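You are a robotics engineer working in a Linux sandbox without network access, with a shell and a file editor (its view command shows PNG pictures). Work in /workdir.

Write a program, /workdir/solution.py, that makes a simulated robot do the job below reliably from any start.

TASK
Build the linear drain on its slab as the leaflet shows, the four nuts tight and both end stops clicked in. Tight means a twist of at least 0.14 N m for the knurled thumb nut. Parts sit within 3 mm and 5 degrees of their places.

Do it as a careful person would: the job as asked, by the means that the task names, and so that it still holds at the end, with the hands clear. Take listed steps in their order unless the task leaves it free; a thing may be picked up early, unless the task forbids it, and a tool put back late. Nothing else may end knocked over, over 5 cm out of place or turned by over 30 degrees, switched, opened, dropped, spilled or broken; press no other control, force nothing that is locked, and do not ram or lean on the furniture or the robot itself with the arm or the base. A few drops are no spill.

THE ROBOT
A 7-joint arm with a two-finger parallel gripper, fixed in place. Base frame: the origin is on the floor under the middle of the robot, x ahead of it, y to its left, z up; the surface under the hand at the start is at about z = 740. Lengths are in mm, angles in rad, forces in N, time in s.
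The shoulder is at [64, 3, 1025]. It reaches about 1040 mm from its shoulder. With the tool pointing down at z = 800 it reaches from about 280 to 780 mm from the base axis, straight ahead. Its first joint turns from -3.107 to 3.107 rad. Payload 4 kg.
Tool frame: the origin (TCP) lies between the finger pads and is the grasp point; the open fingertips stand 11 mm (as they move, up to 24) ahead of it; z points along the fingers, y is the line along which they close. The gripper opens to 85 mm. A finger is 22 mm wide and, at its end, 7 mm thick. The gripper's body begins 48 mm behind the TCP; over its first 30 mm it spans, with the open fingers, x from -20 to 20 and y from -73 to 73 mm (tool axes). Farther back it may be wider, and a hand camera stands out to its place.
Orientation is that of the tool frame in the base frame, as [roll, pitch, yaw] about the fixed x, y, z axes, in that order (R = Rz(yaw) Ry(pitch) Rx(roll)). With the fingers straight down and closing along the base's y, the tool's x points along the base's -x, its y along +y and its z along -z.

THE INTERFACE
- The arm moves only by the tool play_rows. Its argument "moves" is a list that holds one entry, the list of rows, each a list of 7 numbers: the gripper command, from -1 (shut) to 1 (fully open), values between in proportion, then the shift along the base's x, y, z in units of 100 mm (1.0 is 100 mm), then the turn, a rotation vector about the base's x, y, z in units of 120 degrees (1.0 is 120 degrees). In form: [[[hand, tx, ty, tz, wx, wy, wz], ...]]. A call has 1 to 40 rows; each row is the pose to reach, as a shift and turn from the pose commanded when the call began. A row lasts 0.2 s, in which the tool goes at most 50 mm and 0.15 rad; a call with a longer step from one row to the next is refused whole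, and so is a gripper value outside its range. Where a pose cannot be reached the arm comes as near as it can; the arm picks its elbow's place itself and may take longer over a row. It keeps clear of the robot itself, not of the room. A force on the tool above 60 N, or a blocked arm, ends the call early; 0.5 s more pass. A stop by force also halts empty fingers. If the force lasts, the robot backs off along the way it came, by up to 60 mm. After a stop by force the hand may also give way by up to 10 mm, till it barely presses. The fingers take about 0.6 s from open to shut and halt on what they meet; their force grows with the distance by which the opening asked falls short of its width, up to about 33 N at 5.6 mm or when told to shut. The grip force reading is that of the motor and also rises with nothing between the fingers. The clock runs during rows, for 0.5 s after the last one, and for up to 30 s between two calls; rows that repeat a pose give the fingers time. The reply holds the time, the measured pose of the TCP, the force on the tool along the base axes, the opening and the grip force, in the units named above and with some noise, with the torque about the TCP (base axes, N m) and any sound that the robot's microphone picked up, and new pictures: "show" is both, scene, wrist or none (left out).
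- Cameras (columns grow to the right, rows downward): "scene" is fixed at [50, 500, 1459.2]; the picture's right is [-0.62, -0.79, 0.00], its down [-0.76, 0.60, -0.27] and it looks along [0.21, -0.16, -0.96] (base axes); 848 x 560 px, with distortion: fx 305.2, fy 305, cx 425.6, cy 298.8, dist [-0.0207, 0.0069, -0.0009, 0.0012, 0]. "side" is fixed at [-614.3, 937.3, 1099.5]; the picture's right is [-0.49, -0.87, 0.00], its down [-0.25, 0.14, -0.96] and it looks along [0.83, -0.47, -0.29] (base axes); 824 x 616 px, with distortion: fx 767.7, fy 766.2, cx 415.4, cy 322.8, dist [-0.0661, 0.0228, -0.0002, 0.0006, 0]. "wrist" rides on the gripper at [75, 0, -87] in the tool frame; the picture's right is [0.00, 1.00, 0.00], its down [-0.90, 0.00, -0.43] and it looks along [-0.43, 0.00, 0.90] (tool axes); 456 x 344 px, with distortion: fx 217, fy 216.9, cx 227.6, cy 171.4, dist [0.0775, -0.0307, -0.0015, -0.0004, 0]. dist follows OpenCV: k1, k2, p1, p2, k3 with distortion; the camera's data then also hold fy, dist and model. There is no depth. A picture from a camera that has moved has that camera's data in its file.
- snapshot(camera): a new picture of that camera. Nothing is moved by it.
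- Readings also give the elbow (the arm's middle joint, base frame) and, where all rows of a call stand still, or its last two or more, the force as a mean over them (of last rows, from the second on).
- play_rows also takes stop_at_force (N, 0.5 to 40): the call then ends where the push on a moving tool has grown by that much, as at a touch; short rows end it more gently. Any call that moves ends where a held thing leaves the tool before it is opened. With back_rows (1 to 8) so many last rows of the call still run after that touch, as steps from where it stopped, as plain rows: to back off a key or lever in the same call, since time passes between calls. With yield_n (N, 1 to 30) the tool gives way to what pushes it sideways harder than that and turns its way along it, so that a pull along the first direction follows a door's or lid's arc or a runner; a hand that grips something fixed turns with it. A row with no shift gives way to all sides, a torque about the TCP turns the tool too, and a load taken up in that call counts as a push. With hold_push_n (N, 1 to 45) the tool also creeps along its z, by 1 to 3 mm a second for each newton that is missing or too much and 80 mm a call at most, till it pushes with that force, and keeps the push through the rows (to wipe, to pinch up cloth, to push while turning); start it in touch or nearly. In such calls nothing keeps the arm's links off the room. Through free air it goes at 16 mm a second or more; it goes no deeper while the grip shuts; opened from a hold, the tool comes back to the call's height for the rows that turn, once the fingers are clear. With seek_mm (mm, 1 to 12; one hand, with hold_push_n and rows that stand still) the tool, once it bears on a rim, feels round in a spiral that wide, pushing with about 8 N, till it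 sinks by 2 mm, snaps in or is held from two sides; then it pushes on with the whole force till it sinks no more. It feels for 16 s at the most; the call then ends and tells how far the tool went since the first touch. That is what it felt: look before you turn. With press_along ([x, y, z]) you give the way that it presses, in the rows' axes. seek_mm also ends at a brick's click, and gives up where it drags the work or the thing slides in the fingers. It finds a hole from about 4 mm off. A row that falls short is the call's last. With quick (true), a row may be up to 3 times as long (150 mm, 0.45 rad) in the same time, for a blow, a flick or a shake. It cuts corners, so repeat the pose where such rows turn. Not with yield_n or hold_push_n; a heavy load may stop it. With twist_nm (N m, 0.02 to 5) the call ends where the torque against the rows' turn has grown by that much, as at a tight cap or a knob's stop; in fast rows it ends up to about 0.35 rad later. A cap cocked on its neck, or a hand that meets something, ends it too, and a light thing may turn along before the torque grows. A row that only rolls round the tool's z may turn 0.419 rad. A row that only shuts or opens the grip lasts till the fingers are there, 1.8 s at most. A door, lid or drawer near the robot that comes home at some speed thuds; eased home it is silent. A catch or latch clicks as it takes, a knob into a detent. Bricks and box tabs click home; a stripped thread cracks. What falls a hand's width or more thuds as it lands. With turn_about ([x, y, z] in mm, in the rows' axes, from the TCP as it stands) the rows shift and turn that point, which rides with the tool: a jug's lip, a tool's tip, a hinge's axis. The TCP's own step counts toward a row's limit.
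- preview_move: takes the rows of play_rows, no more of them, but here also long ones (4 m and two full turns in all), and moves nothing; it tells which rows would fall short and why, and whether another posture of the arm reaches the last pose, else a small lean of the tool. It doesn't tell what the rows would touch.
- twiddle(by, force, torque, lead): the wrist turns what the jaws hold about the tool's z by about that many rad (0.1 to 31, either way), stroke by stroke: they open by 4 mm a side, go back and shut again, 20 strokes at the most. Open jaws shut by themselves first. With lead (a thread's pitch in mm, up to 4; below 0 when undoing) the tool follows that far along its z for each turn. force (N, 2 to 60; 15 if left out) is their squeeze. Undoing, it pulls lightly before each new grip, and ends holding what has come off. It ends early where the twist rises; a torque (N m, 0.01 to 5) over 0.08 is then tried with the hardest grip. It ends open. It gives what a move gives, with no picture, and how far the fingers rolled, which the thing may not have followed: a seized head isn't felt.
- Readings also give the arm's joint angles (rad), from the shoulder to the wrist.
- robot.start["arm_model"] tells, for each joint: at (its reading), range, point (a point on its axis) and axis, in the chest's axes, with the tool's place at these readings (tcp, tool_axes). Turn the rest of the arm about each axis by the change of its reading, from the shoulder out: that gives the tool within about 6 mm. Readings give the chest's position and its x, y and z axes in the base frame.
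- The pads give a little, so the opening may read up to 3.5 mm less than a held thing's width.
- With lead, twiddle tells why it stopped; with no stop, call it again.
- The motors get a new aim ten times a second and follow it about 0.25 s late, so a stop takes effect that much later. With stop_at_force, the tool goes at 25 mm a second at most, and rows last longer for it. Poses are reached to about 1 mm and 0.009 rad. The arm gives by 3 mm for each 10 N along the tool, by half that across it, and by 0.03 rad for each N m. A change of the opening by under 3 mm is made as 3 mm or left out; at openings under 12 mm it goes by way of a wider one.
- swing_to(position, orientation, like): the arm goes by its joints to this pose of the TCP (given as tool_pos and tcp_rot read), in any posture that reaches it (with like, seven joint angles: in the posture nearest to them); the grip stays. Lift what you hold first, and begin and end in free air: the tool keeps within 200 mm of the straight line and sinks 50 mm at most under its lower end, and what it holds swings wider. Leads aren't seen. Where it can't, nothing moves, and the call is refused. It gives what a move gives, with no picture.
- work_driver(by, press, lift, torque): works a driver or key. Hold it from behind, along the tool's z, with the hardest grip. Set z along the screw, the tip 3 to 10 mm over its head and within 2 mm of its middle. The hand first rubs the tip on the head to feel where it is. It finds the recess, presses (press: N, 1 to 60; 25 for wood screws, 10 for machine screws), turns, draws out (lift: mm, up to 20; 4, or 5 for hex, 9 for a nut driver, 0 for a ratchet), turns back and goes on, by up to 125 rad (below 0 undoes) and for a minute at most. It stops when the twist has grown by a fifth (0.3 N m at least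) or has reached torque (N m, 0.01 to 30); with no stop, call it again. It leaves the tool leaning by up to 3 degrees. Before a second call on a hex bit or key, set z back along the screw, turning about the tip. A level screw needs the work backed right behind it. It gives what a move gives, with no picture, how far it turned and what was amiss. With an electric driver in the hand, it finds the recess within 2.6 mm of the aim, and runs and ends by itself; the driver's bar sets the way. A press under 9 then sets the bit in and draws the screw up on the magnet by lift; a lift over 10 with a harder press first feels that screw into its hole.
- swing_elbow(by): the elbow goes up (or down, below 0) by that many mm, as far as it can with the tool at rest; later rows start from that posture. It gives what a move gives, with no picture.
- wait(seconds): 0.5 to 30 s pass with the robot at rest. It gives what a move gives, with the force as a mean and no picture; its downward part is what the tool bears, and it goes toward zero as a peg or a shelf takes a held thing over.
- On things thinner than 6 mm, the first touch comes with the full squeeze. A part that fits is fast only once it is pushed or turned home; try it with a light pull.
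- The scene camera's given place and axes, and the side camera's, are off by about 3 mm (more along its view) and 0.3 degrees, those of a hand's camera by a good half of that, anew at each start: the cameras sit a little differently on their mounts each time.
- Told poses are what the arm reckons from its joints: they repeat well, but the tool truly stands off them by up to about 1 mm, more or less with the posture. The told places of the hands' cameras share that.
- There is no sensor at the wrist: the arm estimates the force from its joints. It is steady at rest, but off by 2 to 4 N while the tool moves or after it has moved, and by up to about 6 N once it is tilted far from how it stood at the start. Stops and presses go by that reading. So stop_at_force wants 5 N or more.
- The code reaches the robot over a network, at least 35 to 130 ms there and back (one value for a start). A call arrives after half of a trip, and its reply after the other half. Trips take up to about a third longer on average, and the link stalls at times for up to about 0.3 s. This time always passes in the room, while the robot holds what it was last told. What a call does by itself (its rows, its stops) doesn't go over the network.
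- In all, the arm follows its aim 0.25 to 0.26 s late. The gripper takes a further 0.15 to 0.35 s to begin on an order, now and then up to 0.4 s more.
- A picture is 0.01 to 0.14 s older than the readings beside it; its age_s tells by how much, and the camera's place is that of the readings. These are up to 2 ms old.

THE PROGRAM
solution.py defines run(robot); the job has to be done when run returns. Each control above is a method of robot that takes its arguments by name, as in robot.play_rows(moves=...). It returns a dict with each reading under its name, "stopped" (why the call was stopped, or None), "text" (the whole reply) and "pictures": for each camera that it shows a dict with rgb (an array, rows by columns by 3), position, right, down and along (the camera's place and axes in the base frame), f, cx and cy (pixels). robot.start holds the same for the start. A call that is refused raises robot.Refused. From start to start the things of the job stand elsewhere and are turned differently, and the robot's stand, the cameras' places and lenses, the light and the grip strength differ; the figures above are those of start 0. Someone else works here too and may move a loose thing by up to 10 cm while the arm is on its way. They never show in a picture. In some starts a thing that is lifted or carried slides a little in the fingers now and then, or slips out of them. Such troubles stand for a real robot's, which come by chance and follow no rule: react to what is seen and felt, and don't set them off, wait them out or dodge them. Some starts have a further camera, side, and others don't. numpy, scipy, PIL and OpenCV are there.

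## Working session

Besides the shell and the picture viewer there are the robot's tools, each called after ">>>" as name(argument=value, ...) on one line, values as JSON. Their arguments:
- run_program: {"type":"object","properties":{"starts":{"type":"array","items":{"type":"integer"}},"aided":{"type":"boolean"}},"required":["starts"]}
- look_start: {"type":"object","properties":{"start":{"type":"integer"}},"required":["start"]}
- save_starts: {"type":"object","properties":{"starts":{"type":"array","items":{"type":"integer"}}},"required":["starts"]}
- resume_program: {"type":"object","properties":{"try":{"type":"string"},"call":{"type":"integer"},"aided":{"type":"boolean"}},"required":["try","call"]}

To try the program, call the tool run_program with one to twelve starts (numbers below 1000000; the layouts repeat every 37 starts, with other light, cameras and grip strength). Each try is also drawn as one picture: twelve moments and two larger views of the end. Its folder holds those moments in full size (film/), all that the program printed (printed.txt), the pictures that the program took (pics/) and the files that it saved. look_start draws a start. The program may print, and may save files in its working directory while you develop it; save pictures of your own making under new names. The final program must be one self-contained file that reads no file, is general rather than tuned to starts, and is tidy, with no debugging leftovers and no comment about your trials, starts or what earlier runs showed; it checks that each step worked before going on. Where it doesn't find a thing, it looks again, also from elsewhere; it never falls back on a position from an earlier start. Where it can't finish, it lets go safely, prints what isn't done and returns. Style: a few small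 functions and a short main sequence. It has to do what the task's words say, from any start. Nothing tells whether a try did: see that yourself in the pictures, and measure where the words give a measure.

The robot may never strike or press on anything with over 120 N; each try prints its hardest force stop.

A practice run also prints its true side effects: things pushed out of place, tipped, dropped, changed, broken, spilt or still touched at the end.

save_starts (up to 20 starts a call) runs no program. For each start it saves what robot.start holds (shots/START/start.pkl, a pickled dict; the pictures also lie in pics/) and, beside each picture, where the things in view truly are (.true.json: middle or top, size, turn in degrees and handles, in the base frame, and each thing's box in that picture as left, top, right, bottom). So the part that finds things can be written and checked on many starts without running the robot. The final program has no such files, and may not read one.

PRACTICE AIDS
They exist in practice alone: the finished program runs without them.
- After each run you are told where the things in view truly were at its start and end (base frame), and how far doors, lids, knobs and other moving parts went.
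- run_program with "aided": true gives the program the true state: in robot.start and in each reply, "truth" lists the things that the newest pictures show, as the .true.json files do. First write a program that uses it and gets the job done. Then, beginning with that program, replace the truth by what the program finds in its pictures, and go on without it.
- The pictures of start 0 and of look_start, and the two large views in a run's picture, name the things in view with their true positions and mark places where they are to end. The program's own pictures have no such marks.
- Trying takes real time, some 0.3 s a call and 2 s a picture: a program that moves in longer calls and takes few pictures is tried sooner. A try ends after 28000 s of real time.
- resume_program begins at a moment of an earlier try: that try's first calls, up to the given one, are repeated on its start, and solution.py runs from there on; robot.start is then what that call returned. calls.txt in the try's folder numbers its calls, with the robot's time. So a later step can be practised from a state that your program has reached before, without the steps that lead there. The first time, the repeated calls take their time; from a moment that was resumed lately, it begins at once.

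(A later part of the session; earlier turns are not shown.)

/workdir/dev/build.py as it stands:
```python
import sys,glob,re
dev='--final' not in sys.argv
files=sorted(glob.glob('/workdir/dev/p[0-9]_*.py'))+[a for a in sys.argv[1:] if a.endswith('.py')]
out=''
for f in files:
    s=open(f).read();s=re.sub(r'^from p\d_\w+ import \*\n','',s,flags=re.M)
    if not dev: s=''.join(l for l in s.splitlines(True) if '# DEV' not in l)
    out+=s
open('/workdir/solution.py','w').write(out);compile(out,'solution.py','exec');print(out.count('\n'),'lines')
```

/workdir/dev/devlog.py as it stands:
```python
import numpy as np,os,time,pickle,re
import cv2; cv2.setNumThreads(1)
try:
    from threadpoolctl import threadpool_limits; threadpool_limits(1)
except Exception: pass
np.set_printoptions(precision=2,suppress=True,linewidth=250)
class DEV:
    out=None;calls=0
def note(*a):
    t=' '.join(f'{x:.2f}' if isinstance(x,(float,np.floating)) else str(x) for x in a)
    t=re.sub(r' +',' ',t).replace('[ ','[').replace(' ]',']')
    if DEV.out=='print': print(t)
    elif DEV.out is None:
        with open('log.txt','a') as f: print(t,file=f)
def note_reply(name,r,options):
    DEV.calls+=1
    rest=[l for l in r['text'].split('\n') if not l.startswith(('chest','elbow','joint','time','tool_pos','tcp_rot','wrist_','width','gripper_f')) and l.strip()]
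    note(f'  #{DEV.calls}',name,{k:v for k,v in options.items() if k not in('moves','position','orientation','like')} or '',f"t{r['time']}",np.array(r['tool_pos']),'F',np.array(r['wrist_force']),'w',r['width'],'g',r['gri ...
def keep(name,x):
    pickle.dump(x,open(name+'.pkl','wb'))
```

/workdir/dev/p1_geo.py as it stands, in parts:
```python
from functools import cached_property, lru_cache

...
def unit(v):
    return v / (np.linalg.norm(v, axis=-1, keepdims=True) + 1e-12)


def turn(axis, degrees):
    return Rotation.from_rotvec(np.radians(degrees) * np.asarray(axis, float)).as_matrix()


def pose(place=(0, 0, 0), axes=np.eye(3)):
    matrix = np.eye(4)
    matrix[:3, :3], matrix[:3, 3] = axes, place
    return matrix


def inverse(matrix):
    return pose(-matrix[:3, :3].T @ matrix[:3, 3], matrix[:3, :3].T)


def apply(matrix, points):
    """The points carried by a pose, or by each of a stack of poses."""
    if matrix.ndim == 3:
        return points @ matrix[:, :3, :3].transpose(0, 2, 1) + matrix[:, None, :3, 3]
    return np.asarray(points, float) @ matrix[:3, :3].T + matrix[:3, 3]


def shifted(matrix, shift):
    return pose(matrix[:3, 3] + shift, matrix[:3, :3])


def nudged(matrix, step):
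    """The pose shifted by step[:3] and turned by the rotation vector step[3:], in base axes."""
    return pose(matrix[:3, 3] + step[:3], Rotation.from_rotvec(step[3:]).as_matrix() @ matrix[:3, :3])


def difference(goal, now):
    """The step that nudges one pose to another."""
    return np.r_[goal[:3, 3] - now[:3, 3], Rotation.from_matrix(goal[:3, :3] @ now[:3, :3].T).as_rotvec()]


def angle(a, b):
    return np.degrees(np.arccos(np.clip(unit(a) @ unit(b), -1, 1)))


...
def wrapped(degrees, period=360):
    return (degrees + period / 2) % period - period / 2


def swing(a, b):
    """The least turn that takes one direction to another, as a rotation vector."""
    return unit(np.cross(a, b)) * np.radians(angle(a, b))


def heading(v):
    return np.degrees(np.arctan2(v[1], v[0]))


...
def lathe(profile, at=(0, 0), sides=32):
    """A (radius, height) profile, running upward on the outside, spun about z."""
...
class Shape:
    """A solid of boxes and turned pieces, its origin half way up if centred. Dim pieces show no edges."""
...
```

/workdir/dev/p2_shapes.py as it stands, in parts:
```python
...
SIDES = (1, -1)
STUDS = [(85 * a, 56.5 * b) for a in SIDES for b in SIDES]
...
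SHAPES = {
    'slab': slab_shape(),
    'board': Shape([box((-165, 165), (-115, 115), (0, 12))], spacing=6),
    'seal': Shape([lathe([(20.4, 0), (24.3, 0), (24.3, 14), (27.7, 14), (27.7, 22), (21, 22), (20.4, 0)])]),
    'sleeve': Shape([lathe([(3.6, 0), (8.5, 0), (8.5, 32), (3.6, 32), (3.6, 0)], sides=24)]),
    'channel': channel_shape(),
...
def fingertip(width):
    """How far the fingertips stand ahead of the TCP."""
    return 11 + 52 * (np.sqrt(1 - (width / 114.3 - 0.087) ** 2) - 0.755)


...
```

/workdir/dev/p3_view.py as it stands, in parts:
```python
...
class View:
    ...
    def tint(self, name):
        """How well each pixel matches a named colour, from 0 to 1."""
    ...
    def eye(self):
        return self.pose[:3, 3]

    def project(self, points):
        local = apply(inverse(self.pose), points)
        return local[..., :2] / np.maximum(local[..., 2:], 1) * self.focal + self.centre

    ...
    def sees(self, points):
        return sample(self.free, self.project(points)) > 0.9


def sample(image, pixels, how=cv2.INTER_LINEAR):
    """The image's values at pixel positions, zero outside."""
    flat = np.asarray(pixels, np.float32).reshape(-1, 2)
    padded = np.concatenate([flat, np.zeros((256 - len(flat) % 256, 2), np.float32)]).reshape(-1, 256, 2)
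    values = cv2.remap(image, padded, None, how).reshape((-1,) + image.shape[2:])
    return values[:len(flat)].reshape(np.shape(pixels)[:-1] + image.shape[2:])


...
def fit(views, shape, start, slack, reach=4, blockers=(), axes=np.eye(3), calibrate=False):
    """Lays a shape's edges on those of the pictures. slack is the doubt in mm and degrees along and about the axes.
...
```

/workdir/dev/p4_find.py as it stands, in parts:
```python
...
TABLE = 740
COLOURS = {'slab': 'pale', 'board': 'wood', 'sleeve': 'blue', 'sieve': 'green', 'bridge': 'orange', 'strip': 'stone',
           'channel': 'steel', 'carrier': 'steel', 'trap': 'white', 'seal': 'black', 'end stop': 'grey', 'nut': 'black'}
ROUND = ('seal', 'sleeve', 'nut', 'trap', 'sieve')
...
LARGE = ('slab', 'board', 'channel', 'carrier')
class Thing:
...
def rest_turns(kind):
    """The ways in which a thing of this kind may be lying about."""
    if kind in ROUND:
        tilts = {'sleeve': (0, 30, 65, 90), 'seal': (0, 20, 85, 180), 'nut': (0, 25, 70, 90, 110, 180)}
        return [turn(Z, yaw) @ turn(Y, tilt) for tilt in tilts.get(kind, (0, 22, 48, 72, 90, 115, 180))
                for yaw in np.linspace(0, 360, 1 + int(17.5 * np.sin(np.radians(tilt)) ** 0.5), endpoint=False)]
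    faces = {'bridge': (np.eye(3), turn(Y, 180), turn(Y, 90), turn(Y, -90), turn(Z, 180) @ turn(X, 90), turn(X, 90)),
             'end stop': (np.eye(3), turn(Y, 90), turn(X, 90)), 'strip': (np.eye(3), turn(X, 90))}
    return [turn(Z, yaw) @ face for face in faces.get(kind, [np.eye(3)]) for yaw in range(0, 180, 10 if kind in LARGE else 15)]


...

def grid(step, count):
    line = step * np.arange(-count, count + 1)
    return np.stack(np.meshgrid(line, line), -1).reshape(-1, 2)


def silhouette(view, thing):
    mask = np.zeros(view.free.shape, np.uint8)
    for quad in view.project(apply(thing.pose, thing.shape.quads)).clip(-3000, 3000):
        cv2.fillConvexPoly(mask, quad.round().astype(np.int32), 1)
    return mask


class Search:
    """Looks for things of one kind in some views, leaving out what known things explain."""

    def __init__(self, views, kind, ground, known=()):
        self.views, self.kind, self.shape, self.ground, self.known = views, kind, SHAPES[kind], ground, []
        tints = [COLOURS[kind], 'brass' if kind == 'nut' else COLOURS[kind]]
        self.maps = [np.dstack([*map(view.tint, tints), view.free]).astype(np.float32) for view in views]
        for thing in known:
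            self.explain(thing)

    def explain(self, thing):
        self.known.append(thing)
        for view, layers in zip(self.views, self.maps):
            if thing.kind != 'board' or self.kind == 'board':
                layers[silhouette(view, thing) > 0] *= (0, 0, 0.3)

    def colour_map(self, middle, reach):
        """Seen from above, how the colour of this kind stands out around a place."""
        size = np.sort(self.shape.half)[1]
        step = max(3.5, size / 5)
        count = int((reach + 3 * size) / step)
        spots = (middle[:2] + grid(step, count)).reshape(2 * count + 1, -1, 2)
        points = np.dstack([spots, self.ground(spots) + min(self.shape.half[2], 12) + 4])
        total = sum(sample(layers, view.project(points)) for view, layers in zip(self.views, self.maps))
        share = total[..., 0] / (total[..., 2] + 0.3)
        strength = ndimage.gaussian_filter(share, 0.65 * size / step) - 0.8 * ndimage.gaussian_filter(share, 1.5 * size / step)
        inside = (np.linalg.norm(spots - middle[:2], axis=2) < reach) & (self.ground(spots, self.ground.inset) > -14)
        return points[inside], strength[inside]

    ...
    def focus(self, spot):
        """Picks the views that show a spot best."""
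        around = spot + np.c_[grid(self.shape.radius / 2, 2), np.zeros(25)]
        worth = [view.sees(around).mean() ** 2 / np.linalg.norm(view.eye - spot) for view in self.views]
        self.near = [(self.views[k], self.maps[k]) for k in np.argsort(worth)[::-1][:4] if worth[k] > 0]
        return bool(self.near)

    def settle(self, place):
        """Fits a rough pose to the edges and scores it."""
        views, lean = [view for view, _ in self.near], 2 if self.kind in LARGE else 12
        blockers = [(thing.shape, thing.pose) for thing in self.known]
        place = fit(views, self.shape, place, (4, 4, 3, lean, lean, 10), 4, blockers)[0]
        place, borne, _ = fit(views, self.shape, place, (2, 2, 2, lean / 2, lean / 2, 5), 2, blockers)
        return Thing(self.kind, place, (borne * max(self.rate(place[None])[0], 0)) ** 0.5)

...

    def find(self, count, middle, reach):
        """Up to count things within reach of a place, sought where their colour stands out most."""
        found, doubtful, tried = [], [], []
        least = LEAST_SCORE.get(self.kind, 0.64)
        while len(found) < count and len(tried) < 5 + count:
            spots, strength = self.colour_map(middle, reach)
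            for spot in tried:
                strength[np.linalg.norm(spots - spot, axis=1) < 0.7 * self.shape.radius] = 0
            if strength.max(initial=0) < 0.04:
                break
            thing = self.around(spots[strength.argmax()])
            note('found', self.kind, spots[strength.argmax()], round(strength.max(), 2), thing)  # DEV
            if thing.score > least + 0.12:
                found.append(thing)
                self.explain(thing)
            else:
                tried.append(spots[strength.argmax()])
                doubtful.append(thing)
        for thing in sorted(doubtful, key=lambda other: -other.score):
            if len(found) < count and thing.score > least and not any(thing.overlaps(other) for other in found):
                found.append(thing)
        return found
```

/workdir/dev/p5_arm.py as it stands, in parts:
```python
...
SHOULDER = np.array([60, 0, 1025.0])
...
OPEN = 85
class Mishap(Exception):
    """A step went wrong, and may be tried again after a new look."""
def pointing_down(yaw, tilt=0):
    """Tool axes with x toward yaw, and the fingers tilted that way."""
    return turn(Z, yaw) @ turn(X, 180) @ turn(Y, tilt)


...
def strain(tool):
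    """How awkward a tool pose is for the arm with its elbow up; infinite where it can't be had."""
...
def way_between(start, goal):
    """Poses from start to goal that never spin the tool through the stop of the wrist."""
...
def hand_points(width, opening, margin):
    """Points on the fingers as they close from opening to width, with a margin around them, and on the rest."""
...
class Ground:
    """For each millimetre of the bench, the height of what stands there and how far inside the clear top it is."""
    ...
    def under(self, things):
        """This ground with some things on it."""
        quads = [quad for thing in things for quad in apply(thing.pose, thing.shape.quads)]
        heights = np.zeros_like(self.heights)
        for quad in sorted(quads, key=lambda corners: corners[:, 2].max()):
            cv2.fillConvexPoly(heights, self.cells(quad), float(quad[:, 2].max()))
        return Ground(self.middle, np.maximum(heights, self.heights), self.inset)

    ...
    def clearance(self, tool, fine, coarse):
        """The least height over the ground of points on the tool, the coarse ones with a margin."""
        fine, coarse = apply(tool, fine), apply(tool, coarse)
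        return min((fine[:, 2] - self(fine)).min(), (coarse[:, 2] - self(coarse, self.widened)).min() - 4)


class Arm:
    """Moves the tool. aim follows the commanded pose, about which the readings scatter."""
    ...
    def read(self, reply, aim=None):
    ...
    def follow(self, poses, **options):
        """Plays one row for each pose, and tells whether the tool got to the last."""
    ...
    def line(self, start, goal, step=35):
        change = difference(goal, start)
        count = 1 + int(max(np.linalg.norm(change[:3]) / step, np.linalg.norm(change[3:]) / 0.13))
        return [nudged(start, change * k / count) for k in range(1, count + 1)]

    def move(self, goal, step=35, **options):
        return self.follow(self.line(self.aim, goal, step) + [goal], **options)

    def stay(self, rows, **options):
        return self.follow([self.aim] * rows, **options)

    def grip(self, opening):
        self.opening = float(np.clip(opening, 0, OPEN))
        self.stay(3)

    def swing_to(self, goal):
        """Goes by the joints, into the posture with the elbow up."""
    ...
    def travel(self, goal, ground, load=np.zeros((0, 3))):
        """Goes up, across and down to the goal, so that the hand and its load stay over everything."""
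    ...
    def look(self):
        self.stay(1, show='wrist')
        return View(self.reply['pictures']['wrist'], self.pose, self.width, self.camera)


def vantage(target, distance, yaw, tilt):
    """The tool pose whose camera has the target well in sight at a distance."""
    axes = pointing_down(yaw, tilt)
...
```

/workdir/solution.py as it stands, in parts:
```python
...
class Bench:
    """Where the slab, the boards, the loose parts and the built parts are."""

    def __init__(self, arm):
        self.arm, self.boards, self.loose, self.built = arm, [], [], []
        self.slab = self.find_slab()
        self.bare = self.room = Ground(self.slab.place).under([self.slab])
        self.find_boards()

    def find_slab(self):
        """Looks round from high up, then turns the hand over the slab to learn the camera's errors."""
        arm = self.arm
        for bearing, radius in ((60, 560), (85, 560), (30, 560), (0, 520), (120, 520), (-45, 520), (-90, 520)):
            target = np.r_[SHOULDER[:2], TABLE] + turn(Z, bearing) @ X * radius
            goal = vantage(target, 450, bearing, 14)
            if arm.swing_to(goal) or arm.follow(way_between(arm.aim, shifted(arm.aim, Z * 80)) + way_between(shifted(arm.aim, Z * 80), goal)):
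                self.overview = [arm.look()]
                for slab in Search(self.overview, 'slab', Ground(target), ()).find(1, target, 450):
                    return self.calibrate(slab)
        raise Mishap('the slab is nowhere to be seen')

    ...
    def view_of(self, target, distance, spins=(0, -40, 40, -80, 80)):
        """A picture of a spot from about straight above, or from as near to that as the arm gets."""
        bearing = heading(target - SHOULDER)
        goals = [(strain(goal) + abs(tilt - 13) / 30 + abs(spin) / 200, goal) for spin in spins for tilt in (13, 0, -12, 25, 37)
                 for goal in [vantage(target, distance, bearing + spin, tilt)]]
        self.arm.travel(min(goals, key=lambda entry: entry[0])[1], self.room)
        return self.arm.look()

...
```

```bash
cd /workdir/dev; python3 - <<'E'
import re
s=open('p2_shapes.py').read()
s=s.replace("""    'seal': Shape(""","""    'pegs': Shape([lathe([(3, 0), (3, 24), (0, 24)], (-143.5, y), 12) for y in (-84, -28, 28, 84)]),
    'seal': Shape(""")
open('p2_shapes.py','w').write(s)
s=open('p4_find.py').read()
s=s.replace('''    """Looks for things of one kind in some views, leaving out what known things explain."""

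    def __init__(self, views, kind, ground, known=()):
        self.views, self.kind, self.shape, self.ground, self.known = views, kind, SHAPES[kind], ground, []
''','''    """Looks for things of one kind on some bases, leaving out what known things explain in the views."""

    def __init__(self, views, kind, ground, bases=(), known=()):
        self.views, self.kind, self.shape, self.ground, self.known = views, kind, SHAPES[kind], ground, list(bases)
''')
s=s.replace('''            if thing.kind != 'board' or self.kind == 'board':
                layers[silhouette(view, thing) > 0] *= (0, 0, 0.3)
''','''            layers[silhouette(view, thing) > 0] *= (0, 0, 0.3)
''')
s=s.replace("def colour_map(self, middle, reach):","def colour_map(self, middle, reach, ceiling):")
s=s.replace('''        share = total[..., 0] / (total[..., 2] + 0.3)
''','''        allowed = (self.ground(spots, self.ground.inset) > -8) & (self.ground(spots) < ceiling)
        share = allowed * total[..., 0] / (total[..., 2] + 0.3)
''')
s=s.replace("inside = (np.linalg.norm(spots - middle[:2], axis=2) < reach) & (self.ground(spots, self.ground.inset) > -14)","inside = allowed & (np.linalg.norm(spots - middle[:2], axis=2) < reach)")
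s=s.replace("def find(self, count, middle, reach):","def find(self, count, middle, reach, ceiling=np.inf):")
s=s.replace("self.colour_map(middle, reach)","self.colour_map(middle, reach, ceiling)")
s=s.replace("""        tilts = {'sleeve': (0, 30, 65, 90), 'seal': (0, 20, 85, 180), 'nut': (0, 25, 70, 90, 110, 180)}""",
"""        tilts = {'sleeve': (0, 30, 65, 90), 'seal': (0, 20, 80, 180), 'nut': (0, 25, 70, 90, 110, 180)}""")
s=s.replace("(0, 22, 48, 72, 90, 115, 180))","(0, 22, 48, 72, 95, 135, 180))")
s=s.replace('''def grid(step, count):''','''def levelled(thing):
    """The thing's pose, set level if it is so within the doubt of a fit."""
    axes = thing.pose[:3, :3]
    normals = [axes[:, 2], unit(Z - axes[:, 2] * axes[2, 2])] if thing.kind in ROUND else axes.T
    for normal in normals:
        if abs(normal[2]) > np.cos(np.radians(2 if thing.shape.radius > 40 else 5)):
            return nudged(thing.pose, np.r_[0, 0, 0, swing(normal * np.sign(normal[2]), Z)])
    return None


def grid(step, count):''')
s=s.replace('''        place, borne, _ = fit(views, self.shape, place, (2, 2, 2, lean / 2, lean / 2, 5), 2, blockers)
''','''        level = levelled(Thing(self.kind, place))
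        place, lean = (place, lean / 2) if level is None else (level, 0)
        place, borne, _ = fit(views, self.shape, place, (2, 2, 2, lean, lean, 5), 2, blockers)
''')
s=s.replace("lean = [view for view, _ in self.near], 2 if self.kind in LARGE else 12","lean = [view for view, _ in self.near], 4 if self.kind in LARGE else 12")
open('p4_find.py','w').write(s)
E
cat > p6_bench.py <<'E'
from p5_arm import *


# ---------------------------------------------------------------- knowing the bench

KIT = {'channel': 1, 'carrier': 1, 'sleeve': 4, 'sieve': 1, 'bridge': 2, 'strip': 3, 'trap': 1, 'seal': 1,
       'end stop': 2, 'nut': 4}


def calibrate(arm, slab):
    """Turns the hand over the slab to learn the camera's errors and the slab's true place."""
    bearing, views = heading(slab.place - SHOULDER), []
    yaw = bearing - 90 + wrapped(heading(slab.pose[:3, 0]) - bearing + 90, 180)
    slab.pose = pose(np.r_[slab.place[:2], TABLE + 20], turn(Z, yaw))
    for spin, tilt, height in ((0, 22, 150), (-70, -15, 120), (-130, 0, 110), (0, 0, 90), (70, -15, 120), (130, 0, 110)):
        axes = pointing_down(bearing + spin, tilt)
        if arm.follow(way_between(arm.aim, pose(slab.place - height * axes[:, 2], axes))):
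            views.append(arm.look())
    for reach in (8, 4, 2):
        slab.pose = fit(views, slab.shape, slab.pose, (9, 9, 0.7, 0.1, 0.1, 3), reach, calibrate=True)[0]
    spots = apply(slab.pose, np.c_[grid(12, 7) * (1.9, 1), np.zeros(225)])
    arm.camera.grey = np.median(np.concatenate([sample(view.rgb, view.project(spots[view.sees(spots)])) for view in views]), 0)
    note('slab', slab, difference(arm.camera.error, np.eye(4)) * [1, 1, 1, 1e3, 1e3, 1e3], arm.camera.grey)  # DEV
    return views


def find_slab(arm):
    """Looks round from high up. Returns the slab and the views of it."""
    for bearing, radius in ((60, 560), (85, 560), (30, 560), (0, 520), (120, 520), (-45, 520), (-90, 520)):
        target = np.r_[SHOULDER[:2], TABLE] + turn(Z, bearing) @ X * radius
        goal, raised = vantage(target, 450, bearing, 14), shifted(arm.aim, Z * 80)
        if arm.swing_to(goal) or arm.follow(way_between(arm.aim, raised) + way_between(raised, goal)):
            views = [arm.look()]
            for slab in Search(views, 'slab', Ground(target)).find(1, target, 450):
                return slab, views + calibrate(arm, slab)
    raise Mishap('the slab is nowhere to be seen')


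def chart(views, slab, boards):
    """The bare bench, and the same with slopes rising wherever something other than its top shows behind or beside."""
    bare = Ground(slab.place).under([slab, *boards])
    spots = bare.middle + grid(5, 150).reshape(301, 301, 2)[:300, :300] + 2
    points = np.dstack([spots, np.full((300, 300), TABLE)])
    total = sum(sample(np.dstack([view.tint('brown'), view.free]), view.project(points)) for view in views)
    top = np.where(bare(spots) > TABLE, 1, total[..., 0] / (total[..., 1] + 0.1))
    patches = ndimage.label(ndimage.gaussian_filter(top, 4) > 0.4)[0]
    clear = ndimage.distance_transform_edt(ndimage.distance_transform_edt(patches != patches[150, 150]) < 12) > 11
    inset = 5 * (ndimage.distance_transform_edt(clear) - ndimage.distance_transform_edt(~clear))
    slopes = (-1.75 * inset).clip(0, 280) * (apply(inverse(slab.pose), points)[..., 1] > -100)
    bare.inset, slopes = (cv2.resize(image.astype(np.float32), (1500, 1500)) for image in (inset, slopes))
    return bare, Ground(slab.place, bare.heights + slopes, bare.inset).under(Thing('pegs', board.pose) for board in boards)


class Bench:
    """Where the slab, the boards, the loose parts and the built parts are."""

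    def __init__(self, arm):
        self.arm, self.loose, self.built, self.luck = arm, [], [], np.random.default_rng(1)
        self.slab, views = find_slab(arm)
        self.room = Ground(self.slab.place).under([self.slab])
        views = views[:1] + [self.view_of(apply(self.slab.pose, (300 * side, -30, 0)), 400) for side in SIDES]
        self.boards = Search(views, 'board', Ground(self.slab.place), known=[self.slab]).find(2, self.slab.place, 550)
        for board in self.boards:
            away = heading(self.slab.pose[:3, 1])
            board.pose = pose(np.r_[board.place[:2], TABLE + 6], turn(Z, away + wrapped(heading(board.pose[:3, 0]) - away, 180)))
        self.bare, self.room = chart(views, self.slab, self.boards)
        self.seek(views, ('channel', 'carrier'), TABLE + 15)
        for board in self.boards:
            if not any(np.linalg.norm(thing.place - board.place) < 170 for thing in self.loose):
                self.seek(self.sweep(board), KIT, TABLE + 15)

    def ground(self, *without):
        return self.room.under(thing for thing in self.loose + self.built if thing not in without)

    def view_of(self, target, distance):
        """A picture of a spot from about straight above, or from as near to that as the arm gets."""
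        bearing, ground, goals = heading(target - SHOULDER), self.ground(), []
        for spin, tilt in product((0, -40, 40, -80, 80), (13, 0, -12, 25, 37)):
            goal = vantage(target, distance, bearing + spin, tilt)
            crowding = max(0, 15 - ground.clearance(goal, *hand_points(OPEN, OPEN, 0)))
            goals.append((min(strain(goal), 99) + abs(tilt - 13) / 30 + abs(spin) / 200 + crowding / 20, shifted(goal, Z * crowding)))
        self.arm.opening = OPEN
        self.arm.travel(min(goals, key=lambda entry: entry[0])[1], ground)
        return self.arm.look()

    def sweep(self, base):
        """Pictures from all over a board or the slab."""
        centre = apply(inverse(self.slab.pose), base.place) + np.r_[self.luck.uniform(-12, 12, 2), 0]
        return [self.view_of(apply(self.slab.pose, centre + (x, y, 0)), 250)
                for x, y in ((-80, 90), (-80, -10), (-80, -120), (80, -120), (80, -10), (80, 90))]

    def search(self, views, kind, without=None):
        bases = [self.slab, *self.boards, *(thing for thing in self.built if thing.kind in LARGE)]
        known = [thing for thing in self.loose + self.built if thing is not without and thing not in bases]
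        return Search(views, kind, self.bare.under(bases[1 + len(self.boards):]), bases, known)

    def missing(self, kind):
        return KIT[kind] - sum(thing.kind == kind for thing in self.loose + self.built)

    def seek(self, views, kinds, ceiling=np.inf, middle=None, reach=650):
        """Adds to the loose parts those of some kinds that are missing and show in the views."""
        for kind in filter(self.missing, kinds):
            self.loose += self.search(views, kind).find(self.missing(kind), self.slab.place if middle is None else middle, reach, ceiling)

    def refit(self, thing, views):
        """Fits a loose part to new views; forgets it if it is no longer there."""
        search = self.search(views, thing.kind, thing)
        again = search.settle(thing.pose) if search.focus(thing.place) else Thing(thing.kind, thing.pose, 0)
        note('refit', again, difference(again.pose, thing.pose) * [1, 1, 1, 57, 57, 57])  # DEV
        thing.pose, thing.score = again.pose, again.score
        if thing.score < 0.6:
            self.loose.remove(thing)
        return thing.score >= 0.6

    def look_at(self, part):
        """Looks closely at a loose part and its neighbours, and seeks anew those that are not where they were."""
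        view = self.view_of(part.place, max(170, 1.9 * part.shape.radius))
        near = [thing for thing in self.loose if thing is part or np.linalg.norm(thing.place - part.place) < 90 + thing.shape.radius
                and view.sees(apply(thing.pose, thing.shape.corners)).mean() > 0.95]
        gone = [thing.kind for thing in near if not self.refit(thing, [view])]
        self.seek([view], dict.fromkeys(gone), middle=part.place, reach=200)
        if part not in self.loose:
            raise Mishap(f'the {part.kind} is not where it was')
        return view

    def find(self, kind):
        """The loose parts of a kind. If none is known, looks near the hand first and then everywhere."""
        hand = np.r_[self.arm.aim[:2, 3], TABLE + 12]
        for base in (None, *self.boards, self.slab):
            if not any(thing.kind == kind for thing in self.loose):
                views = self.sweep(base) if base else [self.view_of(hand + 60 * side * self.slab.pose[:3, 0], 280) for side in SIDES]
                self.seek(views, [kind], TABLE + 15)
                self.seek(views, [kind])
        return [thing for thing in self.loose if thing.kind == kind]
E
sed -i 's/^from functools import cached_property, lru_cache/from collections import namedtuple\nfrom functools import cached_property, lru_cache\nfrom itertools import product/' p1_geo.py
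```

```text
(no output)
```

```bash
cd /workdir/dev; cat > p7_grasp.py <<'E'
from p6_bench import *


# ---------------------------------------------------------------- choosing grasps

# held is the part's pose in tool axes and goal its pose where it is let go.
Grasp = namedtuple('Grasp', 'cost width held opening goal release')

# For building, a part is held from above: its width there, the fingertips' height over its middle,
# and the tool's yaws, tilts and shifts on it.
ANY_YAW, LENGTHWISE, CROSSWISE = range(0, 360, 15), (0, 180), (90, 270)
TOP_GRIPS = {
    'seal': (55.4, 4, ANY_YAW, [0], [0]),
    'sleeve': (17, 2, ANY_YAW, [0], [0]),
    'channel': (58, 7, LENGTHWISE, [0, 8, 16, 24, 32], [0]),
    'nut': (21.5, 5, ANY_YAW, [0], [0]),
    'end stop': (10, 3, CROSSWISE, [0], [0]),
    'trap': (43.2, 5.5, ANY_YAW, [0], [0]),
    'sieve': (12, 5.5, ANY_YAW, [0], [0]),
    'bridge': (16, 0.5, CROSSWISE, [0], [0]),
    'carrier': (46, -1.5, LENGTHWISE, [0, 8, 16], [0]),
    'strip': (39, 0.5, LENGTHWISE, [0], [0]),
}
WIDEST_AT = {'seal': 7, 'sleeve': 0, 'nut': 5, 'trap': 8.5, 'sieve': 1.8}
REVERSIBLE = ('sleeve', 'end stop', 'strip')


def tool_at(tips, axes, width):
    return pose(tips - axes[:, 2] * fingertip(width), axes)


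def room_for(tool, width, ground):
    """The cost of gripping something at this tool pose, and how far the fingers may be open there."""
    effort = strain(tool)
    for cramped, (play, margin) in enumerate(((7, 4), (5, 2.5), (3.5, 1.5), (2.5, 0.5))):
        opening = min(OPEN, round(width + 2 * play))
        if effort < np.inf and ground.clearance(tool, *hand_points(round(width), opening, margin)) > 0.8:
            return effort + cramped / 2, opening
    return np.inf, OPEN


def tilt_of(kind, place):
    tilt = angle(place[:3, 2], Z)
    return min(tilt, 180 - tilt) if kind in REVERSIBLE else tilt


def building_grasp(bench, thing, seat):
    """The best grasp from above with which the part can go straight to its seat, or None."""
    width, tips, yaws, tilts, shifts = TOP_GRIPS[thing.kind]
    if angle(thing.pose[:3, 2], Z) > 32:
        return None
    ground, grasps = bench.ground(thing), []
    goals = [seat @ pose(axes=turn(Z, yaw)) for yaw in (ANY_YAW if thing.kind in ROUND else LENGTHWISE)]
    for yaw, tilt, shift in product(yaws, tilts, shifts):
        held = inverse(tool_at(turn(Z, yaw) @ (shift, 0, tips), pointing_down(yaw, tilt), width))
        cost, opening = room_for(thing.pose @ inverse(held), width, ground)
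        if cost < np.inf:
            ends = [(*room_for(shifted(goal @ inverse(held), 3 * Z), width, ground), goal) for goal in goals]
            more, release, goal = min(ends, key=lambda end: end[0])
            grasps.append(Grasp(cost + more + tilt / 30 + bench.whim(), width, held, opening, goal, release))
    return min((grasp for grasp in grasps if grasp.cost < np.inf), key=lambda grasp: grasp.cost, default=None)


def pinches(thing):
    """Width, middle and direction of each way in which the fingers can close on a thing about level."""
    axes, half = thing.pose[:3, :3], thing.shape.half
    ways = [(2 * half[k], thing.place, side * axes[:, k]) for k in range(3) for side in SIDES if half[k] < 40]
    if thing.kind in ROUND:
        level, waist = unit(np.cross(axes[:, 2], Z + 1e-3 * X)), apply(thing.pose, Z * WIDEST_AT[thing.kind])
        ways = ways[4:] + [(2 * half[0], waist, turn(axes[:, 2], spin) @ level) for spin in range(0, 360, 20)]
    return [way for way in ways if abs(way[2][2]) < 0.45]


def set_down_tilts(kind, held):
    """The tool's tilts at which a held part would rest on level ground, each with its distance from upright."""
    x, _, z = held[:3, 0] if abs(held[1, 2]) > 0.7 else held[:3, 2]
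    for step in (0, 90, -90, 180) + (72, -72) * (kind in ROUND and kind != 'sleeve'):
        tilt = wrapped(np.degrees(np.arctan2(x, -z)) + step)
        turned = pose(axes=pointing_down(0, tilt)) @ held
        tall = kind not in ROUND and (SHAPES[kind].corners @ turned[2, :3]).max() > 18
        if -36 < tilt < 66:
            yield tilt, tilt_of(kind, turned) / 12 + 20 * tall + abs(tilt) / 60


def free_spots(bench, thing, ground):
    """Level places with room around them, the handiest first."""
    spots = apply(bench.slab.pose, np.c_[grid(22, 22), np.zeros(45 * 45)])
    spots[:, 2] = bench.bare(spots)
    disc = grid(0.1, 10)[np.linalg.norm(grid(0.1, 10), axis=1) <= 1]
    size = np.linalg.norm(thing.shape.half[:2]) if thing.kind not in ROUND else thing.shape.radius
    inner, outer = (ground(spots[:, None, :2] + disc * (size + more)) - spots[:, 2:] for more in (8, 32))
    inset = ground(spots, ground.inset)
    free = (np.abs(inner).max(1) < 1) & (outer.max(1) < 1) & (inset > size + 30)
    cost = np.linalg.norm(spots - thing.place, axis=1) / 300 + (spots[:, 2] < TABLE + 5) / 2 + (100 - inset).clip(0) / 60
    return [spots[k] for k in np.argsort(cost) if free[k]]


def set_down(thing, held, width, tilt, spots, ground):
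    """Cost, opening and pose for the best way to set a held part down at one of the spots."""
    ends = []
    for (rank, spot), yaw in product(enumerate(spots), range(0, 360, 30)):
        axes = pointing_down(yaw, tilt) @ held[:3, :3]
        goal = pose(spot - Z * (thing.shape.corners @ axes[2]).min(), axes)
        cost, release = room_for(goal @ inverse(held), width, ground)
        ends.append((cost + rank / 30, release, goal))
    return min(ends, key=lambda end: end[0], default=(np.inf, OPEN, None))


def turning_grasp(bench, thing):
    """The best grasp for moving a part to a free place and setting it down as near upright as one turn gets it."""
    ground, options, grasps = bench.ground(thing), [], []
    for (width, middle, across), tilt in product(pinches(thing), (-36, -30, -24, -15, 0, 15, 30, 45, 60)):
        down = unit(across * across[2] - Z)
        axes = np.array([np.cross(across, down), across, down]).T @ turn(Y, tilt)
        for beyond in (9, 6, 4, 2.5):
            tool = tool_at(middle + beyond * axes[:, 2], axes, width)
            cost, opening = room_for(tool, width, ground)
            if cost < np.inf:
                held = inverse(tool) @ thing.pose
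                cost += abs(tilt) / 60 + 5 / beyond + 3 * abs(across[2]) + bench.whim()
                options += [(cost + more, width, held, opening, last) for last, more in set_down_tilts(thing.kind, held)]
    spots = free_spots(bench, thing, ground)[:60:3]
    for cost, width, held, opening, tilt in sorted(options, key=lambda option: option[0])[:40]:
        if not grasps or cost < min(grasp.cost for grasp in grasps) - 0.5:
            more, release, goal = set_down(thing, held, width, tilt, spots, ground)
            grasps.append(Grasp(cost + more, width, held, opening, goal, release))
    return min((grasp for grasp in grasps if grasp.cost < np.inf), key=lambda grasp: grasp.cost, default=None)
E
cat > p8_hand.py <<'E'
from p7_grasp import *


# ---------------------------------------------------------------- taking, carrying and letting go

SQUEEZED_TO = {'seal': 51}


class Load:
    """A part in the hand."""

    def __init__(self, bench, thing, grasp):
        self.bench, self.arm, self.thing, self.grasp, self.held = bench, bench.arm, thing, grasp, grasp.held
        self.host = None

    def over(self, tool):
        """A pose above the tool's from which the fingers can slide down past the part."""
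        up = unit(Z - tool[:3, 1] * tool[2, 1])
        return shifted(tool, up / up[2] * max(15, 6 - self.bench.ground().clearance(tool, *hand_points(0, OPEN, 0))))

    def take(self, view):
        """Looks once more from just above the part, grips it and lifts it."""
        arm, bench, thing = self.arm, self.bench, self.thing
        arm.travel(self.over(thing.pose @ inverse(self.held)), bench.ground())
        views = [arm.look(), view]
        if not (bench.refit(thing, views[:1]) and bench.refit(thing, views)):
            raise Mishap(f'the {thing.kind} has moved')
        tool = thing.pose @ inverse(self.held)
        above = self.over(tool)
        arm.opening = self.grasp.opening
        if not (arm.follow(arm.line(arm.aim, above) + [above] * 4) and arm.move(tool, 4, stop_at_force=8)):
            raise Mishap(f'the fingers did not get round the {thing.kind}')
        arm.grip(SQUEEZED_TO.get(thing.kind, 0))
        self.held = shifted(self.held, apply(inverse(arm.pose), tool[:3, 3]) * (1, 0, 1))
        self.check(self.grasp.width)
        bench.loose.remove(thing)
        arm.move(above, 8)
        self.check(self.grasp.width)

    def check(self, width):
        if not -5 < self.arm.width - width < 2.5:
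            raise Mishap(f'the {self.thing.kind} is not in the fingers')

    def tool_for(self, goal):
        return goal @ inverse(self.held)

    def carry(self, goal):
        """Brings the part to a pose, and finds out from a picture how it sits in the fingers there."""
        arm, shape = self.arm, self.thing.shape
        arrived = arm.travel(self.tool_for(goal), self.bench.ground(), apply(self.held, shape.points))
        self.check(self.grasp.width)
        view = arm.look()
        place, borne, _ = fit([view], shape, arm.pose @ self.held, (1.5, 0.3, 1.5, 0.5, 2, 0.5), 4, axes=arm.pose[:3, :3])
        note('held', self.thing.kind, difference(inverse(arm.pose) @ place, self.held) * [1, 1, 1, 57, 57, 57], borne, arrived)  # DEV
        self.held = inverse(arm.pose) @ place
        return view

    def let_go(self):
        self.arm.grip(self.grasp.release)
        self.arm.move(shifted(self.arm.aim, Z * 30), 8)


def turn_over(bench, thing, view):
    """Moves a part to a free place and sets it down there nearer to upright."""
    grasp = turning_grasp(bench, thing)
    if grasp is None:
        raise Mishap(f'there is no way to grip the {thing.kind}')
    note('turning', thing, grasp.cost, grasp.width, grasp.opening, 'tool', (thing.pose @ inverse(grasp.held))[:3, 1:3].T.ravel(), Thing(thing.kind, grasp.goal), (grasp.goal @ inverse(grasp.held))[:3, 2])  # DEV
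    load = Load(bench, thing, grasp)
    load.take(view)
    load.carry(shifted(grasp.goal, Z * 10))
    bench.arm.move(load.tool_for(grasp.goal), 2, stop_at_force=6)
    load.let_go()
    bench.loose.append(Thing(thing.kind, grasp.goal))
E
cat > p9_job.py <<'E'
from p8_hand import *


# ---------------------------------------------------------------- the job

# For each kind, in the leaflet's order: what it is built on, where its underside sits on that,
# how high over its seat it first meets something, and the push that it needs.
Step = namedtuple('Step', 'host spots entry push')
STEPS = {
    'seal': Step('slab', [(0, 0, 8)], 14, 25),
    'sleeve': Step('slab', [(x, y, 0) for x, y in STUDS], 48, 0),
    'channel': Step('slab', [(0, 0, 16)], 16, 30),
    'nut': Step('slab', [(x, y, 34) for x, y in STUDS], 14, 0),
    'end stop': Step('channel', [(130.5 * side, 0, -4.5) for side in SIDES], 28, 30),
    'trap': Step('channel', [(0, 0, -21.5)], 17, 25),
    'sieve': Step('channel', [(0, 0, -10.1)], 16, 0),
    'bridge': Step('channel', [(71 * side, 0, -4.5) for side in SIDES], 28, 0),
    'carrier': Step('channel', [(0, 0, 19)], 9, 0),
    'strip': Step('carrier', [(x, 0, -2.5) for x in (0, 81, -81)], 7, 0),
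}


def host_of(bench, kind):
    return next(thing for thing in [bench.slab, *bench.built] if thing.kind == STEPS[kind].host)


def seat_of(bench, kind, spot):
    return host_of(bench, kind).pose @ pose(spot + Z * SHAPES[kind].half[2])


def fetch(bench, kind, seat):
    """Takes a part of the kind from above, turning it upright first if need be."""
    for _ in range(5):
        things = bench.find(kind)
        if not things:
            raise Mishap(f'no {kind} is to be seen')
        thing = min(things, key=lambda other: tilt_of(kind, other.pose) / 30 - other.score + bench.whim())
        view = bench.look_at(thing)
        if kind in REVERSIBLE and thing.pose[2, 2] < 0:
            thing.pose = thing.pose @ pose(axes=turn(X, 180))
        grasp = building_grasp(bench, thing, seat)
        if grasp:
            note('building', thing, grasp.cost, grasp.opening, grasp.release, heading((thing.pose @ inverse(grasp.held))[:3, 0]), heading((grasp.goal @ inverse(grasp.held))[:3, 0]))  # DEV
            load = Load(bench, thing, grasp)
            load.take(view)
            return load
        turn_over(bench, thing, view)
    raise Mishap(f'the {kind} does not stay upright')


def line_up(load):
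    """Holds the part just over its seat as the picture shows both, and returns the seat."""
    bench, kind = load.bench, load.thing.kind
    host, goal = host_of(bench, kind), load.grasp.goal
    view = load.carry(shifted(goal, Z * (STEPS[kind].entry + 7)))
    blockers = [(thing.shape, thing.pose) for thing in [*bench.built, Thing(kind, view.tool @ load.held)] if thing is not host]
    seen, borne, length = fit([view], host.shape, host.pose, (1, 1, 0.7, 0.1, 0.1, 0.2), 3, blockers)
    note('host', difference(seen, host.pose) * [1, 1, 1, 57, 57, 57], borne, length)  # DEV
    return seen @ inverse(host.pose) @ goal


def insert(load, goal):
    arm, step = load.arm, STEPS[load.thing.kind]
    tool = load.tool_for(goal)
    arm.move(shifted(tool, Z * (step.entry + 4)), 5)
    arm.move(shifted(tool, -Z), 2, stop_at_force=6)
    note('lowered', difference(arm.pose, tool)[:3])  # DEV
    if step.push or arm.pose[2, 3] > tool[2, 3] + 1.5:
        arm.stay(10, hold_push_n=max(step.push, 10), seek_mm=4, press_along=[0, 0, -1])
        note('pushed', difference(arm.pose, tool)[:3])  # DEV


def inspect(bench, kind, seat):
    """The part as a picture shows it at its seat."""
    view = bench.view_of(seat[:3, 3], max(150, 1.5 * SHAPES[kind].radius))
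    blockers = [(thing.shape, thing.pose) for thing in [bench.slab, *bench.built]]
    place, borne, _ = fit([view], SHAPES[kind], seat, (2, 2, 2, 2, 2, 2), 4, blockers)
    note('inspected', kind, difference(place, seat) * [1, 1, 1, 57, 57, 57], borne)  # DEV
    return Thing(kind, place, borne)


def build(bench, kind, spot):
    seat = seat_of(bench, kind, spot)
    load = fetch(bench, kind, seat)
    insert(load, line_up(load))
    load.let_go()
    bench.built.append(Thing(kind, seat))
    bench.built[-1:] = [Thing(kind, seat)]
    inspect(bench, kind, seat)
E
python3 - <<'E'
s=open('/workdir/dev/p6_bench.py').read()
s=s.replace("self.arm, self.loose, self.built, self.luck = arm, [], [], np.random.default_rng(1)","self.arm, self.loose, self.built, self.mishaps, self.luck = arm, [], [], 0, np.random.default_rng(1)")
s=s.replace("""    def ground(self, *without):""","""    def whim(self):
        \"\"\"A chance cost that grows with the mishaps in a row, so that a new try goes another way.\"\"\"
        return self.luck.uniform(0, 0.6 * self.mishaps)

    def ground(self, *without):""")
open('/workdir/dev/p6_bench.py','w').write(s)
s=open('/workdir/dev/p9_job.py').read()
s=s.replace("""    bench.built.append(Thing(kind, seat))
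    bench.built[-1:] = [Thing(kind, seat)]
    inspect(bench, kind, seat)
""","""    bench.built.append(Thing(kind, seat))
    inspect(bench, kind, seat)
""").replace("for thing in [bench.slab, *bench.built]]\n    place, borne","for thing in [bench.slab, *bench.built[:-1]]]\n    place, borne")
open('/workdir/dev/p9_job.py','w').write(s)
E
cat >> devlog.py <<'E'
def save_state(b,first=False):
    if not os.path.exists('grounds.npz'): np.savez_compressed('grounds.npz',bare=b.bare.heights.astype(np.float32),room=b.room.heights.astype(np.float32),inset=b.bare.inset.astype(np.float16))
    t=lambda L:[(x.kind,x.pose,x.score) for x in L]
    keep(f'state{DEV.calls:04d}',dict(slab=t([b.slab]),boards=t(b.boards),loose=t(b.loose),built=t(b.built),err=b.arm.camera.error,grey=b.arm.camera.grey,middle=b.bare.middle,aim=b.arm.aim,opening=b.arm.opening))
    note('STATE',DEV.calls,'built',len(b.built),'loose',len(b.loose),f'cpu {time.process_time():.0f}')
def load_state(G,arm,folder,call):
    S=pickle.load(open(f'/workdir/runs/{folder}/state{call:04d}.pkl','rb'));N=np.load(f'/workdir/runs/{folder}/grounds.npz')
    b=G['Bench'].__new__(G['Bench']);t=lambda L:[G['Thing'](*x) for x in L]
    b.arm=arm;b.slab=t(S['slab'])[0];b.boards=t(S['boards']);b.loose=t(S['loose']);b.built=t(S['built']);b.mishaps=0;b.luck=np.random.default_rng(1)
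    inset=N['inset'].astype(np.float32);b.bare=G['Ground'](S['middle'],N['bare'],inset);b.room=G['Ground'](S['middle'],N['room'],inset)
    arm.camera.error=S['err'];arm.camera.grey=S['grey'];arm.opening=S['opening'];DEV.calls=call
    return b
E
cat > r_a.py <<'E'

def run(robot):
    import json; json.dump(robot.start.get('truth'),open('truth.json','w'))
    b=Bench(Arm(robot)); note(b.loose); save_state(b)
    for kind in ('seal','sleeve','channel'):
        for spot in STEPS[kind].spots:
            try: build(b,kind,spot)
            except Mishap as e: note('MISHAP',e); print(e); return
            save_state(b)
E
python3 build.py r_a.py
```

```text
1171 lines
```

>>> run_program(starts=[0], aided=true)

```text
start 0: the program ran to its end; ended at 366 s after 132 calls; force stops 0; side effects: none; picture: runs/014_start0/film.png
truly, at the start (base frame, mm): outlet seal middle [312.0, 330.0, 763.0], turned 62.0 degrees; height sleeve middle [231.0, 237.0, 768.0], turned 31.0 degrees; height sleeve middle [282.0, 209.0, 768.0], turned -45.0 degrees; height sleeve middle [305.0, 170.0, 768.0], turned -62.0 degrees; height sleeve middle [368.0, 113.0, 768.0], turned 87.0 degrees; drain channel middle [-81.0, 747.0, 779.0], turned 43.0 degrees; support bridge middle [451.0, 298.0, 766.0], turned -45.0 degrees; support bridge middle [520.0, 234.0, 760.0], turned 90.0 degrees; odour trap middle [382.0, 269.0, 765.0], turned -45.0 degrees; hair sieve middle [435.0, 216.0, 767.0], turned -45.0 degrees; tile carrier middle [2.0, 659.0, 756.0], turned 43.0 degrees; stone strip middle [435.0, 428.0, 758.0], turned 45.0 degrees; stone strip middle [488.0, 375.0, 758.0], turned 45.0 degrees; stone strip middle [549.0, 299.0, 758.0], turned -38.0 degrees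; knurled thumb nut middle [276.0, 282.0, 766.0], turned -45.0 degrees; knurled thumb nut middle [334.0, 236.0, 763.0], turned 11.0 degrees
truly, at the end (base frame, mm): outlet seal middle [313.0, 330.0, 763.0], turned 59.0 degrees; height sleeve middle [83.0, 543.0, 776.0], turned 69.0 degrees; height sleeve middle [284.0, 504.0, 776.0], turned -28.0 degrees; height sleeve middle [163.0, 623.0, 776.0], turned -14.0 degrees; height sleeve middle [204.0, 422.0, 776.0], turned 135.0 degrees; drain channel middle [183.0, 523.0, 795.0], turned 135.0 degrees; support bridge middle [451.0, 298.0, 766.0], turned -45.0 degrees; support bridge middle [520.0, 234.0, 760.0], turned 90.0 degrees; odour trap middle [382.0, 269.0, 765.0], turned -45.0 degrees; hair sieve middle [435.0, 216.0, 767.0], turned -45.0 degrees; tile carrier middle [2.0, 659.0, 756.0], turned 43.0 degrees; stone strip middle [435.0, 428.0, 758.0], turned 45.0 degrees; stone strip middle [488.0, 375.0, 758.0], turned 45.0 degrees; stone strip middle [549.0, 299.0, 758.0], turned -38.0 degrees; knurled thumb nut middle [277.0, 282.0, 766.0], turned -45.0 degrees; knurled thumb nut middle [334.0, 236.0, 763.0], turned 12.0 degrees
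```

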